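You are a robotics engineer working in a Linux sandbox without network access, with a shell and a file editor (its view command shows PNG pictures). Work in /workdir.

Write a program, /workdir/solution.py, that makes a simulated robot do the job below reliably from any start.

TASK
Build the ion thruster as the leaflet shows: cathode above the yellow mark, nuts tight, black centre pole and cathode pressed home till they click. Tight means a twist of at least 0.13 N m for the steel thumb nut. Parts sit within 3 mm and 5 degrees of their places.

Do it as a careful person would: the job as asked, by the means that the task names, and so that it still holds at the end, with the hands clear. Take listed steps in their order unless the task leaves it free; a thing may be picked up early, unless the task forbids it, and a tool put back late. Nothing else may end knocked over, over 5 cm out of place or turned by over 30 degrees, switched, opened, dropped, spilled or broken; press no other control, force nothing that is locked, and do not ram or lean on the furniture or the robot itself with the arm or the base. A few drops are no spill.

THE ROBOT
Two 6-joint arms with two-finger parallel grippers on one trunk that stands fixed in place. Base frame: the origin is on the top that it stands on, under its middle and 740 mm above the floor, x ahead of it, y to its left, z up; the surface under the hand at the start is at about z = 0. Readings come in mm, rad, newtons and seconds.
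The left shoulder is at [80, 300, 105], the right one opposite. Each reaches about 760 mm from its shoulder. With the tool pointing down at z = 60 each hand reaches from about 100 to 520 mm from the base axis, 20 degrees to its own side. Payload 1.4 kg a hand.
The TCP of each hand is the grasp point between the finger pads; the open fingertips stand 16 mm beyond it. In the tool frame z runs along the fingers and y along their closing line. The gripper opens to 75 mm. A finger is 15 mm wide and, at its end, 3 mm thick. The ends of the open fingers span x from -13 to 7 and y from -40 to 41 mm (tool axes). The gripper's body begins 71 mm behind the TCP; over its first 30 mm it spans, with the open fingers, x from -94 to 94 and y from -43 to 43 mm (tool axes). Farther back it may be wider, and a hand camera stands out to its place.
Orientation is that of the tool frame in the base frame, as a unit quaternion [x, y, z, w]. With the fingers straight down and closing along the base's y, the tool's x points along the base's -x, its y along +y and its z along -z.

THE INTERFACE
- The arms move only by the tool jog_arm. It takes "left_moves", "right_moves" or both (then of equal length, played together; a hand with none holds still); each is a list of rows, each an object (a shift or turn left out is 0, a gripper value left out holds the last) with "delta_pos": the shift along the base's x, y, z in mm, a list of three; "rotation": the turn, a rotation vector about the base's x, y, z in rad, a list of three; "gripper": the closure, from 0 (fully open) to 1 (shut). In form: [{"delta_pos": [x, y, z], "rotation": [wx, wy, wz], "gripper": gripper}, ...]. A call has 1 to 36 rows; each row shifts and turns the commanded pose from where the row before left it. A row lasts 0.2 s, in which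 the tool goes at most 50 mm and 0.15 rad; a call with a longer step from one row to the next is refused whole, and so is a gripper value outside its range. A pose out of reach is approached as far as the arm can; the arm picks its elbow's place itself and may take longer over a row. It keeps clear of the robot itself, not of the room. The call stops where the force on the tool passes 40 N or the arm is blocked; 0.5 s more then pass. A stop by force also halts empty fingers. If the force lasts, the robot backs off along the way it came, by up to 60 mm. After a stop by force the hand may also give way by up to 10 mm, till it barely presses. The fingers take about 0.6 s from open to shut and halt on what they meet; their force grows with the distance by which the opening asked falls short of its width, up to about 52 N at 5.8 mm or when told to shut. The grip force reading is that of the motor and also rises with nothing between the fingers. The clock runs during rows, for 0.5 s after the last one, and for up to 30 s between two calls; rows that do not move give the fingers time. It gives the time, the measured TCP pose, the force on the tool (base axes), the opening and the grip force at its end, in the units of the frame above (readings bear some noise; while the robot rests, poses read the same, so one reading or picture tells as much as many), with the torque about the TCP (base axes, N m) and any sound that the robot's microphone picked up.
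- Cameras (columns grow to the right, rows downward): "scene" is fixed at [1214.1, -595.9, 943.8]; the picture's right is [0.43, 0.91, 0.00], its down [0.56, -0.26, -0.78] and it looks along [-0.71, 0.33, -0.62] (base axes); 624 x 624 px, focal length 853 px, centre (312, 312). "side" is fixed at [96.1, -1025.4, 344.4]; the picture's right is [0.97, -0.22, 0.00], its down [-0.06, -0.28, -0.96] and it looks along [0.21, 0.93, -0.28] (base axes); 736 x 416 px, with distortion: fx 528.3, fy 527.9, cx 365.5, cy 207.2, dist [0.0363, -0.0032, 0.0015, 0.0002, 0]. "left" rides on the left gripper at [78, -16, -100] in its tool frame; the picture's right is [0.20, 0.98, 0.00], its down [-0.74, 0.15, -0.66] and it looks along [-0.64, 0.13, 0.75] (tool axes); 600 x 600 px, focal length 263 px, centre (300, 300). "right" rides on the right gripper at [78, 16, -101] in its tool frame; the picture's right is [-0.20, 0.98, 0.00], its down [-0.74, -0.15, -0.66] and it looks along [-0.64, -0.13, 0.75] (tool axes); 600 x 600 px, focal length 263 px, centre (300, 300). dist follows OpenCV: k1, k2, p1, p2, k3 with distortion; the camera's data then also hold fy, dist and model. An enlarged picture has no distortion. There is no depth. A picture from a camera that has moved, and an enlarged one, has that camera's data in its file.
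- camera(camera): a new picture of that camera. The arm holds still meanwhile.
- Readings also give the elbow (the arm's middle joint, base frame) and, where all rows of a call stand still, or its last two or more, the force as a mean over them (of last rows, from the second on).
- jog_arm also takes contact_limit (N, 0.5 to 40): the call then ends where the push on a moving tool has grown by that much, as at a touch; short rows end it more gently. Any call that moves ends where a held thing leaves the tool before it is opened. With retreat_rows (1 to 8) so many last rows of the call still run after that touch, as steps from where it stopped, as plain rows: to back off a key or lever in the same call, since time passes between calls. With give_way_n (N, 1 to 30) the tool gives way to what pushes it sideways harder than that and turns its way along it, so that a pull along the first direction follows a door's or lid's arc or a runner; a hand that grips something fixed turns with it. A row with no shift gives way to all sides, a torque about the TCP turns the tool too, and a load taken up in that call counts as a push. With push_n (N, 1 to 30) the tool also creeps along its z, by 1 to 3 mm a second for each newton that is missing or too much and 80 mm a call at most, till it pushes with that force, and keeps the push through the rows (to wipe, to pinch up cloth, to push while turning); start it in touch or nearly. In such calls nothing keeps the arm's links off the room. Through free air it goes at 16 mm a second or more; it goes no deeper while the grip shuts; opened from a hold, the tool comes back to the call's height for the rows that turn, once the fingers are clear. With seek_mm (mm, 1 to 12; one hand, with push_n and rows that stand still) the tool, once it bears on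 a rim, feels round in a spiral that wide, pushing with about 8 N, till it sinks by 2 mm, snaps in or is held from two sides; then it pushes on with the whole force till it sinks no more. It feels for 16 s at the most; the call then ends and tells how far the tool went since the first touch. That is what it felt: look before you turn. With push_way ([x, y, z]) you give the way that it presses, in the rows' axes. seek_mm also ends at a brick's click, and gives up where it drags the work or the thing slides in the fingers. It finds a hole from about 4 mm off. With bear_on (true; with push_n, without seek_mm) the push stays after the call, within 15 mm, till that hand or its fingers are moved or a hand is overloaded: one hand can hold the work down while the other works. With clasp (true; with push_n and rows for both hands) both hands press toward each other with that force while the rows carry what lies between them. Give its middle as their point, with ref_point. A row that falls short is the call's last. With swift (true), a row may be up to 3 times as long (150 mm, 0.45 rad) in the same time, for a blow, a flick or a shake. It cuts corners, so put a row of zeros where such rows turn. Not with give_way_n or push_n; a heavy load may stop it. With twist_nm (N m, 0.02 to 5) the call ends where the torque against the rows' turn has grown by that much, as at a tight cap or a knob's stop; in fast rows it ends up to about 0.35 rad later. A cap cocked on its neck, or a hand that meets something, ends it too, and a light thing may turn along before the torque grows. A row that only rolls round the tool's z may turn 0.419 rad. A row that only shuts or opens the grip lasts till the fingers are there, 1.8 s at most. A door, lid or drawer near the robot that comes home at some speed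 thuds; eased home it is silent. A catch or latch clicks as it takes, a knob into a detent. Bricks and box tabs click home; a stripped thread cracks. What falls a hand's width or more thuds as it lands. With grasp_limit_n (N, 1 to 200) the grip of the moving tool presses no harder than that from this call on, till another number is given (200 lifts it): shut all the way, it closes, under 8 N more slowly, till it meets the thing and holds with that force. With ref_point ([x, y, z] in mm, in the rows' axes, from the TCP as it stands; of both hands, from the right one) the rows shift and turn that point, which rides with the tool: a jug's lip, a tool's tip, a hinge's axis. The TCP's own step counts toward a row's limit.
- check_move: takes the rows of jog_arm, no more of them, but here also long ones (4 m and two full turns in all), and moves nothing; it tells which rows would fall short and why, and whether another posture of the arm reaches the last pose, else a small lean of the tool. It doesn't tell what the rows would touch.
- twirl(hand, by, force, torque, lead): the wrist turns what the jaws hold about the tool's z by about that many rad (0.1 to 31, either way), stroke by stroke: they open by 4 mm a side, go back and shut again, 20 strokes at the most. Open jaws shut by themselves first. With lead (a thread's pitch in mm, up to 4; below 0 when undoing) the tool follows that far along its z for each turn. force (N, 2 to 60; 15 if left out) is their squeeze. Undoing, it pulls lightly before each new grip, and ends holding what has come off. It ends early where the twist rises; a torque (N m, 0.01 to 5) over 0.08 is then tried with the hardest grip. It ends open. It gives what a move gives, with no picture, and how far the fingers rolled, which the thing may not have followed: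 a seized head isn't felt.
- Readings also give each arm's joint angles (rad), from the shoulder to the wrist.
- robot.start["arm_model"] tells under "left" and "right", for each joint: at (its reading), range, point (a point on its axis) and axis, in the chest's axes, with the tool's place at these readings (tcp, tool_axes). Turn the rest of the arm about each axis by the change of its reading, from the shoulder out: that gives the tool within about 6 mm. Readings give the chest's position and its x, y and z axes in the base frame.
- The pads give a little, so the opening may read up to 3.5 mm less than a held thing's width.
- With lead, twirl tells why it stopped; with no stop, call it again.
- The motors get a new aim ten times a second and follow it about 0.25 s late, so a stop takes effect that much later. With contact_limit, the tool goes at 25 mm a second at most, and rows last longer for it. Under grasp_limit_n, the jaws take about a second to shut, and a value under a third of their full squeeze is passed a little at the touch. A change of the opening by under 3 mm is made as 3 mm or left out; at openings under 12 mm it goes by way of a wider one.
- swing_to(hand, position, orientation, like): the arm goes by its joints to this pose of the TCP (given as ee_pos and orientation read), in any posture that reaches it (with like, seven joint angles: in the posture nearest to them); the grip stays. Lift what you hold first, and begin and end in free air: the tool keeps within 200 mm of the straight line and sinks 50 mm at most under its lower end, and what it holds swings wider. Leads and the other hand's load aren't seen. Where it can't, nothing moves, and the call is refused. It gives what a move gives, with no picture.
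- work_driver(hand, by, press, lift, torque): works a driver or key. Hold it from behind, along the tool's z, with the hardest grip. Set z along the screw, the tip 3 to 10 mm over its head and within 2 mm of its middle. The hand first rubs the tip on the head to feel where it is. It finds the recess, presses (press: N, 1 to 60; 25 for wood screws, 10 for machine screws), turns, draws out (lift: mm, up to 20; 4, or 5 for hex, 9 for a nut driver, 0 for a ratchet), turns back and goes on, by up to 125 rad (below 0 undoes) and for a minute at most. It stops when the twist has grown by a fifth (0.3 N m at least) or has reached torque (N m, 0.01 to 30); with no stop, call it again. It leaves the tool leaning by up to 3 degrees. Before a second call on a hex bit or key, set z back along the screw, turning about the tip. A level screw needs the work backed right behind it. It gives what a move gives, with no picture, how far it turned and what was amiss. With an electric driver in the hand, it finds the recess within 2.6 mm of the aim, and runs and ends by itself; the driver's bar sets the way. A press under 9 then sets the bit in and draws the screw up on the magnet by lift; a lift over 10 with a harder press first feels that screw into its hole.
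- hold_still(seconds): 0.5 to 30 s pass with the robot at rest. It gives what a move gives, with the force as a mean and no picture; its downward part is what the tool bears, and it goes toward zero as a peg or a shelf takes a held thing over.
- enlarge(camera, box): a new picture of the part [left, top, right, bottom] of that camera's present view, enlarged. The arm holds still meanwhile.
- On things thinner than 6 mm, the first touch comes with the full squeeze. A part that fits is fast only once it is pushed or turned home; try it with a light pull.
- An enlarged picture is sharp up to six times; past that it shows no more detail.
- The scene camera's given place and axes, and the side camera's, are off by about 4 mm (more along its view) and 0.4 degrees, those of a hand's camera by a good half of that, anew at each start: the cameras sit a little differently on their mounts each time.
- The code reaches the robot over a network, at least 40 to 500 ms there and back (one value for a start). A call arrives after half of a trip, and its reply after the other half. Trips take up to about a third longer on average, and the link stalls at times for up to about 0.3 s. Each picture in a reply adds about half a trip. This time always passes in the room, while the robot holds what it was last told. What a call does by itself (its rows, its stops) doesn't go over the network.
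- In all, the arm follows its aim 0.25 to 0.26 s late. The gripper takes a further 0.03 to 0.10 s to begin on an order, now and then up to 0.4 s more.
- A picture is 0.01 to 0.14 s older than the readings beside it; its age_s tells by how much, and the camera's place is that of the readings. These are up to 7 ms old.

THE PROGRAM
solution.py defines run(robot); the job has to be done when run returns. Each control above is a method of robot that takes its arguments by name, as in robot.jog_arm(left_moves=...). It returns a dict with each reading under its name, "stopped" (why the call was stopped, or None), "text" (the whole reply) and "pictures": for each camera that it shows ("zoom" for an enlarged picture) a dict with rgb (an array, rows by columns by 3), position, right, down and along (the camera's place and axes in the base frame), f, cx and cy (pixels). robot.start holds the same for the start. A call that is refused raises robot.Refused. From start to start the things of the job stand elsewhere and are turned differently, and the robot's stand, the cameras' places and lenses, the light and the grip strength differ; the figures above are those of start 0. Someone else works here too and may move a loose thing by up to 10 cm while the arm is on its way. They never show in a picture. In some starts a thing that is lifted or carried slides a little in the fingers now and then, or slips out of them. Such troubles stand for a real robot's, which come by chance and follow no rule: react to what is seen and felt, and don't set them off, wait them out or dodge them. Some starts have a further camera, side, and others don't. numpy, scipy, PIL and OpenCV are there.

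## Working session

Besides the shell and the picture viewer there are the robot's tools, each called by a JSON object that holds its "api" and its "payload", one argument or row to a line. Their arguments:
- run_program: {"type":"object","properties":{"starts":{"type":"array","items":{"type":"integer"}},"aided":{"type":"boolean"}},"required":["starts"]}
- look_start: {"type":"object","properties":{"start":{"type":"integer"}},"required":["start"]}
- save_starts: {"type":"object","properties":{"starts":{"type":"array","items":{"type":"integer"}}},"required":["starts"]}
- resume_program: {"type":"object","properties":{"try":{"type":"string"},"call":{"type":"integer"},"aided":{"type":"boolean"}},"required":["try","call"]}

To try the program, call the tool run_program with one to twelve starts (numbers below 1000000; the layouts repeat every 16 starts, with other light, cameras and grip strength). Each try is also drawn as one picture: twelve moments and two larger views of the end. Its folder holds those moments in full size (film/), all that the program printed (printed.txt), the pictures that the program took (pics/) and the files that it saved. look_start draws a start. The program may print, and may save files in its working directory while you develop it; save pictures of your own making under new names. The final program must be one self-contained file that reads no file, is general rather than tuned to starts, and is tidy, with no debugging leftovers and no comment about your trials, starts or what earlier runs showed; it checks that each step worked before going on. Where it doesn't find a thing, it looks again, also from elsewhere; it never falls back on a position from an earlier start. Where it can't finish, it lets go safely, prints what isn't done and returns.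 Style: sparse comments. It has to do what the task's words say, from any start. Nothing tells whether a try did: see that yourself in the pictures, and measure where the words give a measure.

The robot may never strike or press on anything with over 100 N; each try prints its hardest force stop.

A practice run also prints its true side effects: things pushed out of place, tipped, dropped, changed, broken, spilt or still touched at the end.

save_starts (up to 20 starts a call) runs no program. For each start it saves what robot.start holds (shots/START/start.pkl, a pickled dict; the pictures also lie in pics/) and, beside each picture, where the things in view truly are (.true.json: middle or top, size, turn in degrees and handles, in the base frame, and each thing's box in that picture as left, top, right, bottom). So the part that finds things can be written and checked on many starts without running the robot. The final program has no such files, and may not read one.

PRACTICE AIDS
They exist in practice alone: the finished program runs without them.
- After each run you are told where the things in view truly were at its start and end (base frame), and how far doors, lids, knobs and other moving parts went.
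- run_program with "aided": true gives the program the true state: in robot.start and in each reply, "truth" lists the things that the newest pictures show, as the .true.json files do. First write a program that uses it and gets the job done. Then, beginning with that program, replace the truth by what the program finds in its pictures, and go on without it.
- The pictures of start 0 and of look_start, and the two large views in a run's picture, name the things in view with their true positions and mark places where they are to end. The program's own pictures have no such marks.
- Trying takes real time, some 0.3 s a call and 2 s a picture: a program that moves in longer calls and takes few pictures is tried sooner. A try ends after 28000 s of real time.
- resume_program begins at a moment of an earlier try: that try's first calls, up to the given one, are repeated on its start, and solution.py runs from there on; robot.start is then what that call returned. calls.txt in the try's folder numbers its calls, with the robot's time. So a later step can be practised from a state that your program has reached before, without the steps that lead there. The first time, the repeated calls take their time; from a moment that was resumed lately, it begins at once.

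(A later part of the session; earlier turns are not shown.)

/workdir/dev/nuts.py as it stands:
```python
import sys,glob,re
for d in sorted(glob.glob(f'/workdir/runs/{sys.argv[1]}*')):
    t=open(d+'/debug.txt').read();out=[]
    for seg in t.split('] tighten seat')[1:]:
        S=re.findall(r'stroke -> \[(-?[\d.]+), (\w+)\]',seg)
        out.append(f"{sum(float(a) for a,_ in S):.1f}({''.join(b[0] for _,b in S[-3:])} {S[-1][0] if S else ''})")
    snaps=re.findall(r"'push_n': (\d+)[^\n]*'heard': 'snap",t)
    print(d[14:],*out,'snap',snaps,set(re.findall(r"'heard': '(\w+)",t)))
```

{"api": "run_program", "payload": {
  "starts": [36,29,1041,1005,1066,1036,1075,1020,1043,1011]
}}

```text
start 36: the program ran to its end; ended at 1090 s after 711 calls; force stops 0; side effects: none; picture: runs/034_start36/film.png
truly, at the start (base frame, mm): small coil middle [414.0, 78.0, 23.0], turned -100.0 degrees; ceramic channel middle [333.0, -326.0, 28.0], turned -118.0 degrees; anode ring middle [457.0, -384.0, 13.0], turned -118.0 degrees; large coil middle [427.0, 152.0, 26.0], turned -100.0 degrees; large coil middle [401.0, 4.0, 26.0], turned -100.0 degrees; large coil middle [495.0, 104.0, 26.0], turned -100.0 degrees; large coil middle [481.0, 25.0, 26.0], turned -100.0 degrees; pole plate middle [383.0, -484.0, 16.0], turned -118.0 degrees; steel thumb nut middle [351.0, 168.0, 12.0], turned -100.0 degrees; steel thumb nut middle [342.0, 117.0, 12.0], turned -100.0 degrees; steel thumb nut middle [333.0, 66.0, 12.0], turned -100.0 degrees; steel thumb nut middle [323.0, 15.0, 12.0], turned -100.0 degrees; centre pole middle [292.0, -397.0, 12.0], turned -118.0 degrees; hollow cathode middle [426.0, -337.0, 15.0], turned -116.0 degrees; blue kit tray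 middle [360.0, -421.0, 6.0], turned -118.0 degrees; cathode holder middle [260.0, -457.0, 16.0], turned -118.0 degrees
truly, at the end (base frame, mm): small coil middle [373.0, -147.0, 57.0], turned -125.0 degrees; ceramic channel middle [373.0, -147.0, 62.0], turned -88.0 degrees; anode ring middle [374.0, -147.0, 51.0], turned -160.0 degrees; large coil middle [334.0, -184.0, 60.0], turned 178.0 degrees; large coil middle [410.0, -186.0, 60.0], turned -152.0 degrees; large coil middle [336.0, -108.0, 60.0], turned -132.0 degrees; large coil middle [412.0, -111.0, 60.0], turned -112.0 degrees; pole plate middle [373.0, -147.0, 94.0], turned -92.0 degrees; steel thumb nut middle [333.0, -184.0, 94.0], turned -148.0 degrees; steel thumb nut middle [336.0, -108.0, 94.0], turned 88.0 degrees; steel thumb nut middle [412.0, -111.0, 94.0], turned -137.0 degrees; steel thumb nut middle [409.0, -187.0, 94.0], turned -140.0 degrees; centre pole middle [373.0, -147.0, 90.0], turned -71.0 degrees; hollow cathode middle [372.0, -186.0, 116.0], turned -98.0 degrees; cathode holder middle [260.0, -457.0, 16.0], turned -118.0 degrees; blue kit tray middle [360.0, -421.0, 6.0], turned -118.0 degrees
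DONE True

start 29: the program ran to its end; ended at 1463 s after 762 calls; force stops 0; side effects: none; picture: runs/034_start29/film.png
truly, at the start (base frame, mm): small coil middle [416.0, 160.0, 23.0], turned -86.0 degrees; ceramic channel middle [295.0, -308.0, 28.0], turned -89.0 degrees; anode ring middle [431.0, -301.0, 13.0], turned -89.0 degrees; large coil middle [412.0, 234.0, 26.0], turned -86.0 degrees; large coil middle [421.0, 85.0, 26.0], turned -86.0 degrees; large coil middle [489.0, 204.0, 26.0], turned -86.0 degrees; large coil middle [494.0, 124.0, 26.0], turned -86.0 degrees; pole plate middle [414.0, -424.0, 16.0], turned -89.0 degrees; steel thumb nut middle [334.0, 233.0, 12.0], turned -86.0 degrees; steel thumb nut middle [337.0, 181.0, 12.0], turned -86.0 degrees; steel thumb nut middle [340.0, 129.0, 12.0], turned -86.0 degrees; steel thumb nut middle [344.0, 77.0, 12.0], turned -86.0 degrees; centre pole middle [292.0, -390.0, 12.0], turned -89.0 degrees; hollow cathode middle [246.0, -179.0, 8.0], turned 65.0 degrees; blue kit tray middle [364.0, -379.0, 6.0], turned -89.0 degrees; black kit tray middle [416.0, 160.0, 6.0], turned -86.0 degrees
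truly, at the end (base frame, mm): small coil middle [387.0, -103.0, 57.0], turned -115.0 degrees; ceramic channel middle [387.0, -103.0, 62.0], turned -58.0 degrees; anode ring middle [388.0, -103.0, 51.0], turned -173.0 degrees; large coil middle [350.0, -142.0, 60.0], turned -175.0 degrees; large coil middle [426.0, -140.0, 60.0], turned -135.0 degrees; large coil middle [348.0, -66.0, 60.0], turned -124.0 degrees; large coil middle [424.0, -64.0, 60.0], turned -174.0 degrees; pole plate middle [387.0, -104.0, 94.0], turned -89.0 degrees; steel thumb nut middle [350.0, -142.0, 94.0], turned -143.0 degrees; steel thumb nut middle [348.0, -66.0, 94.0], turned -134.0 degrees; steel thumb nut middle [424.0, -64.0, 94.0], turned -144.0 degrees; steel thumb nut middle [426.0, -140.0, 94.0], turned -115.0 degrees; centre pole middle [387.0, -103.0, 90.0], turned -38.0 degrees; hollow cathode middle [388.0, -143.0, 116.0], turned -145.0 degrees; cathode holder middle [292.0, -458.0, 16.0], turned -89.0 degrees; blue kit tray middle [364.0, -379.0, 6.0], turned -89.0 degrees
DONE True

start 1041: the program ran to its end; ended at 1490 s after 798 calls; force stops 0; side effects: none; picture: runs/034_start1041/film.png
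truly, at the start (base frame, mm): small coil middle [235.0, 80.0, 23.0], turned -32.0 degrees; ceramic channel middle [418.0, -337.0, 28.0], turned -68.0 degrees; anode ring middle [542.0, -281.0, 13.0], turned -68.0 degrees; large coil middle [171.0, 120.0, 26.0], turned -32.0 degrees; large coil middle [298.0, 40.0, 26.0], turned -32.0 degrees; large coil middle [241.0, 165.0, 26.0], turned -32.0 degrees; large coil middle [309.0, 122.0, 26.0], turned -32.0 degrees; pole plate middle [571.0, -402.0, 16.0], turned -68.0 degrees; steel thumb nut middle [127.0, 56.0, 12.0], turned -32.0 degrees; steel thumb nut middle [171.0, 28.0, 12.0], turned -32.0 degrees; steel thumb nut middle [215.0, 0.0, 12.0], turned -32.0 degrees; steel thumb nut middle [259.0, -28.0, 12.0], turned -32.0 degrees; centre pole middle [445.0, -415.0, 12.0], turned -68.0 degrees; hollow cathode middle [622.0, -289.0, 12.0], turned -14.0 degrees; blue kit tray middle [508.0, -379.0, 6.0], turned -68.0 degrees; cathode holder middle [470.0, -478.0, 16.0], turned -68.0 degrees
truly, at the end (base frame, mm): small coil middle [392.0, -139.0, 57.0], turned -72.0 degrees; ceramic channel middle [392.0, -139.0, 62.0], turned -37.0 degrees; anode ring middle [392.0, -139.0, 51.0], turned -47.0 degrees; large coil middle [388.0, -193.0, 60.0], turned -31.0 degrees; large coil middle [445.0, -143.0, 60.0], turned -62.0 degrees; large coil middle [338.0, -136.0, 60.0], turned -82.0 degrees; large coil middle [396.0, -86.0, 60.0], turned -32.0 degrees; pole plate middle [392.0, -139.0, 94.0], turned -49.0 degrees; steel thumb nut middle [388.0, -193.0, 94.0], turned -109.0 degrees; steel thumb nut middle [338.0, -135.0, 94.0], turned -91.0 degrees; steel thumb nut middle [396.0, -85.0, 94.0], turned -74.0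 degrees; steel thumb nut middle [445.0, -143.0, 94.0], turned 159.0 degrees; centre pole middle [392.0, -139.0, 90.0], turned -28.0 degrees; hollow cathode middle [418.0, -168.0, 116.0], turned 167.0 degrees; cathode holder middle [470.0, -478.0, 16.0], turned -68.0 degrees; blue kit tray middle [508.0, -379.0, 6.0], turned -68.0 degrees
Trouble: the anode ring slipped out of the fingers
DONE True

start 1005: the program ran to its end; ended at 1160 s after 797 calls; force stops 0; side effects: none; picture: runs/034_start1005/film.png
truly, at the start (base frame, mm): small coil middle [416.0, 160.0, 23.0], turned -86.0 degrees; ceramic channel middle [295.0, -308.0, 28.0], turned -89.0 degrees; anode ring middle [431.0, -301.0, 13.0], turned -89.0 degrees; large coil middle [412.0, 234.0, 26.0], turned -86.0 degrees; large coil middle [421.0, 85.0, 26.0], turned -86.0 degrees; large coil middle [489.0, 204.0, 26.0], turned -86.0 degrees; large coil middle [494.0, 124.0, 26.0], turned -86.0 degrees; pole plate middle [414.0, -424.0, 16.0], turned -89.0 degrees; steel thumb nut middle [334.0, 233.0, 12.0], turned -86.0 degrees; steel thumb nut middle [337.0, 181.0, 12.0], turned -86.0 degrees; steel thumb nut middle [340.0, 129.0, 12.0], turned -86.0 degrees; steel thumb nut middle [344.0, 77.0, 12.0], turned -86.0 degrees; centre pole middle [292.0, -390.0, 12.0], turned -89.0 degrees; hollow cathode middle [246.0, -179.0, 8.0], turned 65.0 degrees; blue kit tray middle [364.0, -379.0, 6.0], turned -89.0 degrees; black kit tray middle [416.0, 160.0, 6.0], turned -86.0 degrees
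truly, at the end (base frame, mm): small coil middle [388.0, -103.0, 57.0], turned -115.0 degrees; ceramic channel middle [387.0, -103.0, 62.0], turned -58.0 degrees; anode ring middle [388.0, -104.0, 51.0], turned 178.0 degrees; large coil middle [350.0, -142.0, 60.0], turned -165.0 degrees; large coil middle [426.0, -140.0, 60.0], turned -145.0 degrees; large coil middle [348.0, -66.0, 60.0], turned -125.0 degrees; large coil middle [424.0, -64.0, 60.0], turned -175.0 degrees; pole plate middle [387.0, -103.0, 94.0], turned -89.0 degrees; steel thumb nut middle [350.0, -142.0, 94.0], turned -151.0 degrees; steel thumb nut middle [348.0, -66.0, 94.0], turned -134.0 degrees; steel thumb nut middle [424.0, -64.0, 94.0], turned -139.0 degrees; steel thumb nut middle [426.0, -140.0, 94.0], turned -114.0 degrees; centre pole middle [387.0, -103.0, 90.0], turned -37.0 degrees; hollow cathode middle [388.0, -142.0, 116.0], turned -146.0 degrees; cathode holder middle [292.0, -458.0, 16.0], turned -89.0 degrees; blue kit tray middle [364.0, -379.0, 6.0], turned -89.0 degrees
DONE True

start 1066: the program ran to its end; ended at 1255 s after 772 calls; force stops 0; side effects: none; picture: runs/034_start1066/film.png
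truly, at the start (base frame, mm): small coil middle [335.0, 141.0, 23.0], turned -107.0 degrees; ceramic channel middle [278.0, -336.0, 28.0], turned -113.0 degrees; anode ring middle [406.0, -384.0, 13.0], turned -113.0 degrees; large coil middle [357.0, 213.0, 26.0], turned -107.0 degrees; large coil middle [314.0, 69.0, 26.0], turned -107.0 degrees; large coil middle [418.0, 158.0, 26.0], turned -107.0 degrees; large coil middle [395.0, 81.0, 26.0], turned -107.0 degrees; pole plate middle [341.0, -490.0, 16.0], turned -113.0 degrees; steel thumb nut middle [283.0, 238.0, 12.0], turned -107.0 degrees; steel thumb nut middle [268.0, 188.0, 12.0], turned -107.0 degrees; steel thumb nut middle [253.0, 138.0, 12.0], turned -107.0 degrees; steel thumb nut middle [238.0, 89.0, 12.0], turned -107.0 degrees; centre pole middle [242.0, -410.0, 12.0], turned -113.0 degrees; hollow cathode middle [225.0, -180.0, 8.0], turned -116.0 degrees; black kit tray middle [335.0, 141.0, 6.0], turned -107.0 degrees; blue kit tray middle [313.0, -429.0, 6.0], turned -113.0 degrees
truly, at the end (base frame, mm): small coil middle [352.0, -137.0, 57.0], turned -137.0 degrees; ceramic channel middle [351.0, -137.0, 62.0], turned -72.0 degrees; anode ring middle [351.0, -137.0, 51.0], turned -72.0 degrees; large coil middle [314.0, -176.0, 60.0], turned 150.0 degrees; large coil middle [391.0, -174.0, 60.0], turned -165.0 degrees; large coil middle [313.0, -100.0, 60.0], turned -145.0 degrees; large coil middle [389.0, -98.0, 60.0], turned -121.0 degrees; pole plate middle [351.0, -137.0, 94.0], turned -89.0 degrees; steel thumb nut middle [314.0, -176.0, 94.0], turned 171.0 degrees; steel thumb nut middle [313.0, -100.0, 94.0], turned -152.0 degrees; steel thumb nut middle [389.0, -98.0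, 94.0], turned -171.0 degrees; steel thumb nut middle [390.0, -174.0, 94.0], turned -152.0 degrees; centre pole middle [352.0, -137.0, 90.0], turned -51.0 degrees; hollow cathode middle [352.0, -177.0, 116.0], turned -89.0 degrees; cathode holder middle [216.0, -472.0, 16.0], turned -113.0 degrees; blue kit tray middle [313.0, -429.0, 6.0], turned -113.0 degrees
Trouble: the ceramic channel is not where it was
DONE True

start 1036: the program ran to its end; ended at 1806 s after 968 calls; force stops 0; side effects: none; picture: runs/034_start1036/film.png
truly, at the start (base frame, mm): small coil middle [279.0, 14.0, 23.0], turned -68.0 degrees; ceramic channel middle [218.0, -423.0, 28.0], turned -114.0 degrees; anode ring middle [345.0, -473.0, 13.0], turned -114.0 degrees; large coil middle [251.0, 84.0, 26.0], turned -68.0 degrees; large coil middle [307.0, -56.0, 26.0], turned -68.0 degrees; large coil middle [334.0, 79.0, 26.0], turned -68.0 degrees; large coil middle [363.0, 5.0, 26.0], turned -68.0 degrees; pole plate middle [279.0, -578.0, 16.0], turned -114.0 degrees; steel thumb nut middle [178.0, 58.0, 12.0], turned -68.0 degrees; steel thumb nut middle [197.0, 9.0, 12.0], turned -68.0 degrees; steel thumb nut middle [216.0, -39.0, 12.0], turned -68.0 degrees; steel thumb nut middle [235.0, -87.0, 12.0], turned -68.0 degrees; centre pole middle [181.0, -497.0, 12.0], turned -114.0 degrees; hollow cathode middle [211.0, -552.0, 12.0], turned 121.0 degrees; leaflet middle [653.0, -266.0, 133.0], turned -89.0 degrees; blue kit tray middle [251.0, -517.0, 6.0], turned -114.0 degrees
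truly, at the end (base frame, mm): small coil middle [376.0, -257.0, 57.0], turned -120.0 degrees; ceramic channel middle [376.0, -257.0, 62.0], turned -60.0 degrees; anode ring middle [375.0, -257.0, 51.0], turned -75.0 degrees; large coil middle [337.0, -295.0, 60.0], turned -89.0 degrees; large coil middle [413.0, -296.0, 60.0], turned -106.0 degrees; large coil middle [339.0, -219.0, 60.0], turned -143.0 degrees; large coil middle [415.0, -220.0, 60.0], turned -99.0 degrees; pole plate middle [376.0, -258.0, 94.0], turned -91.0 degrees; steel thumb nut middle [337.0, -295.0, 94.0], turned -152.0 degrees; steel thumb nut middle [339.0, -219.0, 94.0], turned -139.0 degrees; steel thumb nut middle [415.0, -220.0, 94.0], turned -130.0 degrees; steel thumb nut middle [413.0, -296.0, 94.0], turned 99.0 degrees; centre pole middle [376.0, -257.0, 90.0], turned -46.0 degrees; hollow cathode middle [375.0, -297.0, 116.0], turned -89.0 degrees; cathode holder middle [154.0, -559.0, 16.0], turned -114.0 degrees; blue kit tray middle [251.0, -517.0, 6.0], turned -114.0 degrees
Trouble: the ceramic channel slipped out of the fingers
Trouble: the large coil slipped out of the fingers
DONE True

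start 1075: the program ran to its end; ended at 1164 s after 745 calls; force stops 0; side effects: none; picture: runs/034_start1075/film.png
truly, at the start (base frame, mm): small coil middle [406.0, 188.0, 23.0], turned -92.0 degrees; ceramic channel middle [240.0, -222.0, 28.0], turned -97.0 degrees; anode ring middle [375.0, -233.0, 13.0], turned -97.0 degrees; large coil middle [409.0, 263.0, 26.0], turned -92.0 degrees; large coil middle [403.0, 113.0, 26.0], turned -92.0 degrees; large coil middle [483.0, 225.0, 26.0], turned -92.0 degrees; large coil middle [479.0, 145.0, 26.0], turned -92.0 degrees; pole plate middle [343.0, -352.0, 16.0], turned -97.0 degrees; steel thumb nut middle [331.0, 270.0, 12.0], turned -92.0 degrees; steel thumb nut middle [329.0, 218.0, 12.0], turned -92.0 degrees; steel thumb nut middle [327.0, 166.0, 12.0], turned -92.0 degrees; steel thumb nut middle [325.0, 114.0, 12.0], turned -92.0 degrees; centre pole middle [226.0, -303.0, 12.0], turned -97.0 degrees; hollow cathode middle [272.0, -137.0, 8.0], turned -82.0 degrees; blue kit tray middle [298.0, -302.0, 6.0], turned -97.0 degrees; black kit tray middle [406.0, 188.0, 6.0], turned -92.0 degrees
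truly, at the end (base frame, mm): small coil middle [357.0, -49.0, 57.0], turned -127.0 degrees; ceramic channel middle [357.0, -49.0, 62.0], turned -82.0 degrees; anode ring middle [357.0, -48.0, 51.0], turned -72.0 degrees; large coil middle [316.0, -84.0, 60.0], turned 32.0 degrees; large coil middle [392.0, -90.0, 60.0], turned -117.0 degrees; large coil middle [322.0, -8.0, 60.0], turned -127.0 degrees; large coil middle [398.0, -14.0, 60.0], turned -87.0 degrees; pole plate middle [357.0, -48.0, 94.0], turned -95.0 degrees; steel thumb nut middle [316.0, -84.0, 94.0], turned -158.0 degrees; steel thumb nut middle [322.0, -8.0, 94.0], turned -140.0 degrees; steel thumb nut middle [398.0, -14.0, 94.0], turned 69.0 degrees; steel thumb nut middle [392.0, -90.0, 94.0], turned -125.0 degrees; centre pole middle [357.0, -49.0, 90.0], turned -42.0 degrees; hollow cathode middle [353.0, -88.0, 116.0], turned -22.0 degrees; cathode holder middle [218.0, -371.0, 16.0], turned -97.0 degrees; blue kit tray middle [298.0, -302.0, 6.0], turned -97.0 degrees
DONE True

start 1020: the program ran to its end; ended at 1102 s after 653 calls; force stops 0; side effects: none; picture: runs/034_start1020/film.png
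truly, at the start (base frame, mm): small coil middle [279.0, 14.0, 23.0], turned -68.0 degrees; ceramic channel middle [218.0, -423.0, 28.0], turned -114.0 degrees; anode ring middle [345.0, -473.0, 13.0], turned -114.0 degrees; large coil middle [251.0, 84.0, 26.0], turned -68.0 degrees; large coil middle [307.0, -56.0, 26.0], turned -68.0 degrees; large coil middle [334.0, 79.0, 26.0], turned -68.0 degrees; large coil middle [363.0, 5.0, 26.0], turned -68.0 degrees; pole plate middle [279.0, -578.0, 16.0], turned -114.0 degrees; steel thumb nut middle [178.0, 58.0, 12.0], turned -68.0 degrees; steel thumb nut middle [197.0, 9.0, 12.0], turned -68.0 degrees; steel thumb nut middle [216.0, -39.0, 12.0], turned -68.0 degrees; steel thumb nut middle [235.0, -87.0, 12.0], turned -68.0 degrees; centre pole middle [181.0, -497.0, 12.0], turned -114.0 degrees; hollow cathode middle [211.0, -552.0, 12.0], turned 121.0 degrees; leaflet middle [653.0, -266.0, 133.0], turned -89.0 degrees; blue kit tray middle [251.0, -517.0, 6.0], turned -114.0 degrees
truly, at the end (base frame, mm): small coil middle [376.0, -257.0, 57.0], turned -120.0 degrees; ceramic channel middle [376.0, -257.0, 62.0], turned -65.0 degrees; anode ring middle [376.0, -256.0, 51.0], turned -75.0 degrees; large coil middle [337.0, -295.0, 60.0], turned -89.0 degrees; large coil middle [413.0, -296.0, 60.0], turned -108.0 degrees; large coil middle [339.0, -218.0, 60.0], turned -150.0 degrees; large coil middle [415.0, -220.0, 60.0], turned -99.0 degrees; pole plate middle [376.0, -257.0, 94.0], turned -91.0 degrees; steel thumb nut middle [337.0, -295.0, 94.0], turned -156.0 degrees; steel thumb nut middle [339.0, -219.0, 94.0], turned -136.0 degrees; steel thumb nut middle [415.0, -220.0, 94.0], turned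 -121.0 degrees; steel thumb nut middle [413.0, -296.0, 94.0], turned -122.0 degrees; centre pole middle [376.0, -257.0, 90.0], turned -56.0 degrees; hollow cathode middle [375.0, -297.0, 116.0], turned -157.0 degrees; cathode holder middle [154.0, -559.0, 16.0], turned -114.0 degrees; blue kit tray middle [251.0, -517.0, 6.0], turned -114.0 degrees
DONE True

start 1043: the program ran to its end; ended at 1205 s after 779 calls; force stops 0; side effects: none; picture: runs/034_start1043/film.png
truly, at the start (base frame, mm): small coil middle [406.0, 188.0, 23.0], turned -92.0 degrees; ceramic channel middle [240.0, -222.0, 28.0], turned -97.0 degrees; anode ring middle [375.0, -233.0, 13.0], turned -97.0 degrees; large coil middle [409.0, 263.0, 26.0], turned -92.0 degrees; large coil middle [403.0, 113.0, 26.0], turned -92.0 degrees; large coil middle [483.0, 225.0, 26.0], turned -92.0 degrees; large coil middle [479.0, 145.0, 26.0], turned -92.0 degrees; pole plate middle [343.0, -352.0, 16.0], turned -97.0 degrees; steel thumb nut middle [331.0, 270.0, 12.0], turned -92.0 degrees; steel thumb nut middle [329.0, 218.0, 12.0], turned -92.0 degrees; steel thumb nut middle [327.0, 166.0, 12.0], turned -92.0 degrees; steel thumb nut middle [325.0, 114.0, 12.0], turned -92.0 degrees; centre pole middle [226.0, -303.0, 12.0], turned -97.0 degrees; hollow cathode middle [272.0, -137.0, 8.0], turned -82.0 degrees; blue kit tray middle [298.0, -302.0, 6.0], turned -97.0 degrees; black kit tray middle [406.0, 188.0, 6.0], turned -92.0 degrees
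truly, at the end (base frame, mm): small coil middle [357.0, -49.0, 57.0], turned -127.0 degrees; ceramic channel middle [357.0, -49.0, 62.0], turned -82.0 degrees; anode ring middle [357.0, -49.0, 51.0], turned -72.0 degrees; large coil middle [316.0, -84.0, 60.0], turned 32.0 degrees; large coil middle [392.0, -90.0, 60.0], turned -118.0 degrees; large coil middle [322.0, -8.0, 60.0], turned -127.0 degrees; large coil middle [398.0, -14.0, 60.0], turned 93.0 degrees; pole plate middle [357.0, -48.0, 94.0], turned -95.0 degrees; steel thumb nut middle [316.0, -84.0, 94.0], turned -158.0 degrees; steel thumb nut middle [322.0, -8.0, 94.0], turned -169.0 degrees; steel thumb nut middle [398.0, -14.0, 94.0], turned -132.0 degrees; steel thumb nut middle [392.0, -90.0, 94.0], turned -128.0 degrees; centre pole middle [357.0, -49.0, 90.0], turned -43.0 degrees; hollow cathode middle [353.0, -88.0, 116.0], turned -20.0 degrees; cathode holder middle [218.0, -371.0, 16.0], turned -97.0 degrees; blue kit tray middle [298.0, -302.0, 6.0], turned -97.0 degrees
DONE True

start 1011: the program ran to its end; ended at 1134 s after 764 calls; force stops 0; side effects: none; picture: runs/034_start1011/film.png
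truly, at the start (base frame, mm): small coil middle [406.0, 188.0, 23.0], turned -92.0 degrees; ceramic channel middle [240.0, -222.0, 28.0], turned -97.0 degrees; anode ring middle [375.0, -233.0, 13.0], turned -97.0 degrees; large coil middle [409.0, 263.0, 26.0], turned -92.0 degrees; large coil middle [403.0, 113.0, 26.0], turned -92.0 degrees; large coil middle [483.0, 225.0, 26.0], turned -92.0 degrees; large coil middle [479.0, 145.0, 26.0], turned -92.0 degrees; pole plate middle [343.0, -352.0, 16.0], turned -97.0 degrees; steel thumb nut middle [331.0, 270.0, 12.0], turned -92.0 degrees; steel thumb nut middle [329.0, 218.0, 12.0], turned -92.0 degrees; steel thumb nut middle [327.0, 166.0, 12.0], turned -92.0 degrees; steel thumb nut middle [325.0, 114.0, 12.0], turned -92.0 degrees; centre pole middle [226.0, -303.0, 12.0], turned -97.0 degrees; hollow cathode middle [272.0, -137.0, 8.0], turned -82.0 degrees; blue kit tray middle [298.0, -302.0, 6.0], turned -97.0 degrees; black kit tray middle [406.0, 188.0, 6.0], turned -92.0 degrees
truly, at the end (base frame, mm): small coil middle [357.0, -49.0, 57.0], turned -127.0 degrees; ceramic channel middle [357.0, -48.0, 62.0], turned -81.0 degrees; anode ring middle [358.0, -49.0, 51.0], turned -72.0 degrees; large coil middle [316.0, -83.0, 60.0], turned 32.0 degrees; large coil middle [392.0, -90.0, 60.0], turned -117.0 degrees; large coil middle [322.0, -8.0, 60.0], turned -137.0 degrees; large coil middle [398.0, -14.0, 60.0], turned -87.0 degrees; pole plate middle [357.0, -49.0, 94.0], turned -95.0 degrees; steel thumb nut middle [316.0, -84.0, 94.0], turned -157.0 degrees; steel thumb nut middle [322.0, -8.0, 94.0], turned -152.0 degrees; steel thumb nut middle [398.0, -14.0, 94.0], turned -123.0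 degrees; steel thumb nut middle [392.0, -90.0, 94.0], turned -128.0 degrees; centre pole middle [357.0, -49.0, 90.0], turned -42.0 degrees; hollow cathode middle [353.0, -88.0, 116.0], turned -18.0 degrees; cathode holder middle [218.0, -371.0, 16.0], turned -97.0 degrees; blue kit tray middle [298.0, -302.0, 6.0], turned -97.0 degrees
DONE True
```

```bash
cd /workdir; cp -r src bak/src_034; python dev/nuts.py 034; wc -l /tmp/mc0.txt; grep NONE /tmp/mc0.txt; pgrep -af mc.py; awk '{for(i=1;i<=NF;i++) if($i ~ /\]$/){ if($(i+1)+0>4) print; break}}' /tmp/mc0.txt
```

```text
034_start1005 38.0(FTT 0.07) 38.2(FTT 0.09) 38.1(FTT 0.05) 38.4(FTT 0.21) snap ['14', '14'] {'snap'}
034_start1011 37.9(FTT 0.04) 38.2(FTT 0.05) 38.2(FTT 0.14) 38.2(FTT 0.05) snap ['14', '14'] {'snap'}
034_start1020 38.1(FTT 0.07) 38.2(FTT 0.12) 38.1(FTT 0.05) 38.2(FTT 0.05) snap ['14', '14'] {'snap'}
034_start1036 40.4(FTT 0.14) 38.1(FTT 0.06) 38.3(FTT 0.20) 38.1(FTT 0.04) snap ['14', '14'] {'snap'}
034_start1041 40.3(FTT 0.02) 38.2(FTT 0.14) 38.0(FTT 0.05) 38.1(FTT 0.04) snap ['14', '14'] {'snap'}
034_start1043 37.9(FTT 0.04) 38.4(FTT 0.04) 38.7(FTT 0.10) 38.2(FTT 0.03) snap ['14', '23'] {'snap'}
034_start1066 38.0(FTT 0.13) 38.3(FTT 0.17) 38.1(FTT 0.04) 38.2(FTT 0.04) snap ['14', '14'] {'snap'}
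034_start1075 37.9(FTT 0.03) 41.0(FTT 0.11) 38.2(FTT 0.09) 38.2(FTT 0.06) snap ['14', '23'] {'snap'}
034_start29 37.9(FTT 0.09) 38.3(FTT 0.15) 38.1(FTT 0.06) 38.1(FTT 0.06) snap ['14', '14'] {'snap'}
034_start36 37.9(FTT 0.05) 38.1(FTT 0.06) 40.5(FTT 0.06) 38.1(FTT 0.04) snap ['14', '14'] {'snap'}
200 /tmp/mc0.txt
13 35 cathode 92 [368. -60.  20.] NONE take=False 11s
20 22 cathode 92 [ 260. -255.    8.] NONE take=False 11s
21 33 anode ring 0 [ 408. -150.   21.] NONE take=False 30s
29 17 cathode 92 [ 496. -185.    8.] NONE take=False 1s
32 19 cathode 92 [304. -64.  20.] NONE take=False 14s
36 25 centre pole 0 [310. -65.  20.] NONE take=False 17s
45 29 cathode 92 [ 329. -111.   20.] NONE take=False 12s
56 25 centre pole 180 [347. -45.  20.] NONE take=False 21s
85 38 thumb nut 0 [ 353. -154.   20.] NONE take=False 17s
91 24 thumb nut 0 [354. -35.  20.] NONE take=False 21s
93 39 cathode 92 [356. -48.  20.] NONE take=False 11s
96 34 thumb nut 180 [ 352. -256.   20.] NONE take=False 14s
100 18 thumb nut 180 [ 300. -188.    8.] NONE take=False 7s
101 32 centre pole 180 [ 325. -137.   20.] NONE take=False 16s
105 30 anode ring 0 [366.   9.  21.] NONE take=False 13s
124 34 cathode 92 [ 343. -385.    8.] NONE take=False 2s
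132 19 cathode 92 [358. -81.  20.] NONE take=False 10s
134 25 thumb nut 180 [288.  -7.  20.] NONE take=False 25s
143 25 cathode 92 [320. -28.  20.] NONE take=False 9s
153 30 thumb nut 180 [339.  60.  20.] NONE take=False 27s
154 29 anode ring 0 [359. -75.  21.] NONE take=False 14s
161 26 cathode 92 [ 345. -154.   20.] NONE take=False 9s
168 18 centre pole 0 [ 353. -315.   20.] NONE take=False 16s
169 26 cathode 92 [ 315. -107.   20.] NONE take=False 11s
170 30 thumb nut 180 [354.  38.  20.] NONE take=False 26s
171 32 thumb nut 0 [344. -70.  20.] NONE take=False 25s
174 17 centre pole 180 [ 373. -171.   20.] NONE take=False 14s
183 38 cathode 92 [ 361. -139.   20.] NONE take=False 11s
184 23 centre pole 0 [380. -87.  20.] NONE take=False 17s
188 37 centre pole 0 [367. -16.  20.] NONE take=False 17s
4 37 thumb nut 180 [264. 151.  12.] 6.9 left rest92 span 18 lean 150 slant 30 29s
9 39 centre pole 180 [338.  -3.  20.] 4.5 right rest92 span 23 lean 138 slant 42 15s
10 22 thumb nut 180 [317. 128.  12.] 6.9 left rest92 span 18 lean 150 slant 30 31s
17 18 thumb nut 180 [ 220. -133.   12.] 6.9 right rest92 span 18 lean 150 slant 30 73s
26 27 cathode 92 [ 406. -423.    8.] 6.7 right rest92 span 52 lean 90 slant 2 16s
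50 32 thumb nut 180 [337. -24.  20.] 6.9 right rest92 span 18 lean 144 slant 36 33s
51 38 centre pole 180 [ 320. -365.   12.] 4.6 right rest92 span 23 lean 138 slant 42 15s
52 30 cathode 92 [ 283. -108.   12.] 4.5 right rest92 span 52 lean 90 slant 23 33s
57 34 small coil 90 [ 353. -226.   23.] 4.9 right rest92 span 38 lean 90 slant 10 26s
71 21 cathode 92 [237. -46.   8.] 4.8 right direct span 14 lean 84 slant 13 21s
78 20 thumb nut 70 [408. -26.  12.] 4.6 left rest92 span 18 lean 84 slant 14 17s
82 31 thumb nut 180 [ 316. -134.   20.] 7.7 right rest92 span 18 lean 132 slant 48 26s
98 32 centre pole 180 [ 226. -366.   12.] 4.5 right rest92 span 23 lean 144 slant 36 13s
99 27 cathode 92 [ 325. -431.   12.] 4.4 right rest92 span 14 lean 90 slant 2 21s
104 23 thumb nut 180 [441.  31.  20.] 6.4 left rest92 span 18 lean 144 slant 36 27s
118 30 centre pole 180 [ 287. -143.   12.] 4.5 left rest92 span 23 lean 144 slant 36 19s
119 29 centre pole 180 [ 380. -169.   20.] 4.5 right rest92 span 23 lean 138 slant 42 17s
120 21 centre pole 180 [ 246. -183.    8.] 4.4 right rest92 span 23 lean 138 slant 42 11s
125 18 centre pole 180 [ 371. -477.   12.] 4.3 right rest92 span 23 lean 138 slant 42 12s
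141 33 centre pole 180 [ 434. -446.   12.] 4.3 right rest92 span 23 lean 138 slant 42 7s
144 23 centre pole 180 [ 395. -240.   12.] 4.4 right rest92 span 23 lean 138 slant 42 11s
151 39 thumb nut 70 [374.  38.   8.] 7.5 left rest92 span 16 lean 90 slant 32 19s
158 17 centre pole 180 [ 392. -228.   20.] 4.4 right rest92 span 23 lean 132 slant 48 10s
163 16 centre pole 180 [ 291. -178.   20.] 4.5 right rest92 span 23 lean 138 slant 42 21s
181 37 thumb nut 180 [219. 105.  12.] 6.6 right rest92 span 18 lean 138 slant 42 28s
197 38 cathode 92 [ 340. -213.   20.] 5.3 right rest92 span 52 lean 90 slant 40 24s
198 37 centre pole 180 [ 197. -276.    8.] 4.4 right rest92 span 23 lean 144 slant 36 9s
199 37 centre pole 180 [ 231. -283.    8.] 4.4 right rest92 span 23 lean 144 slant 36 10s
```

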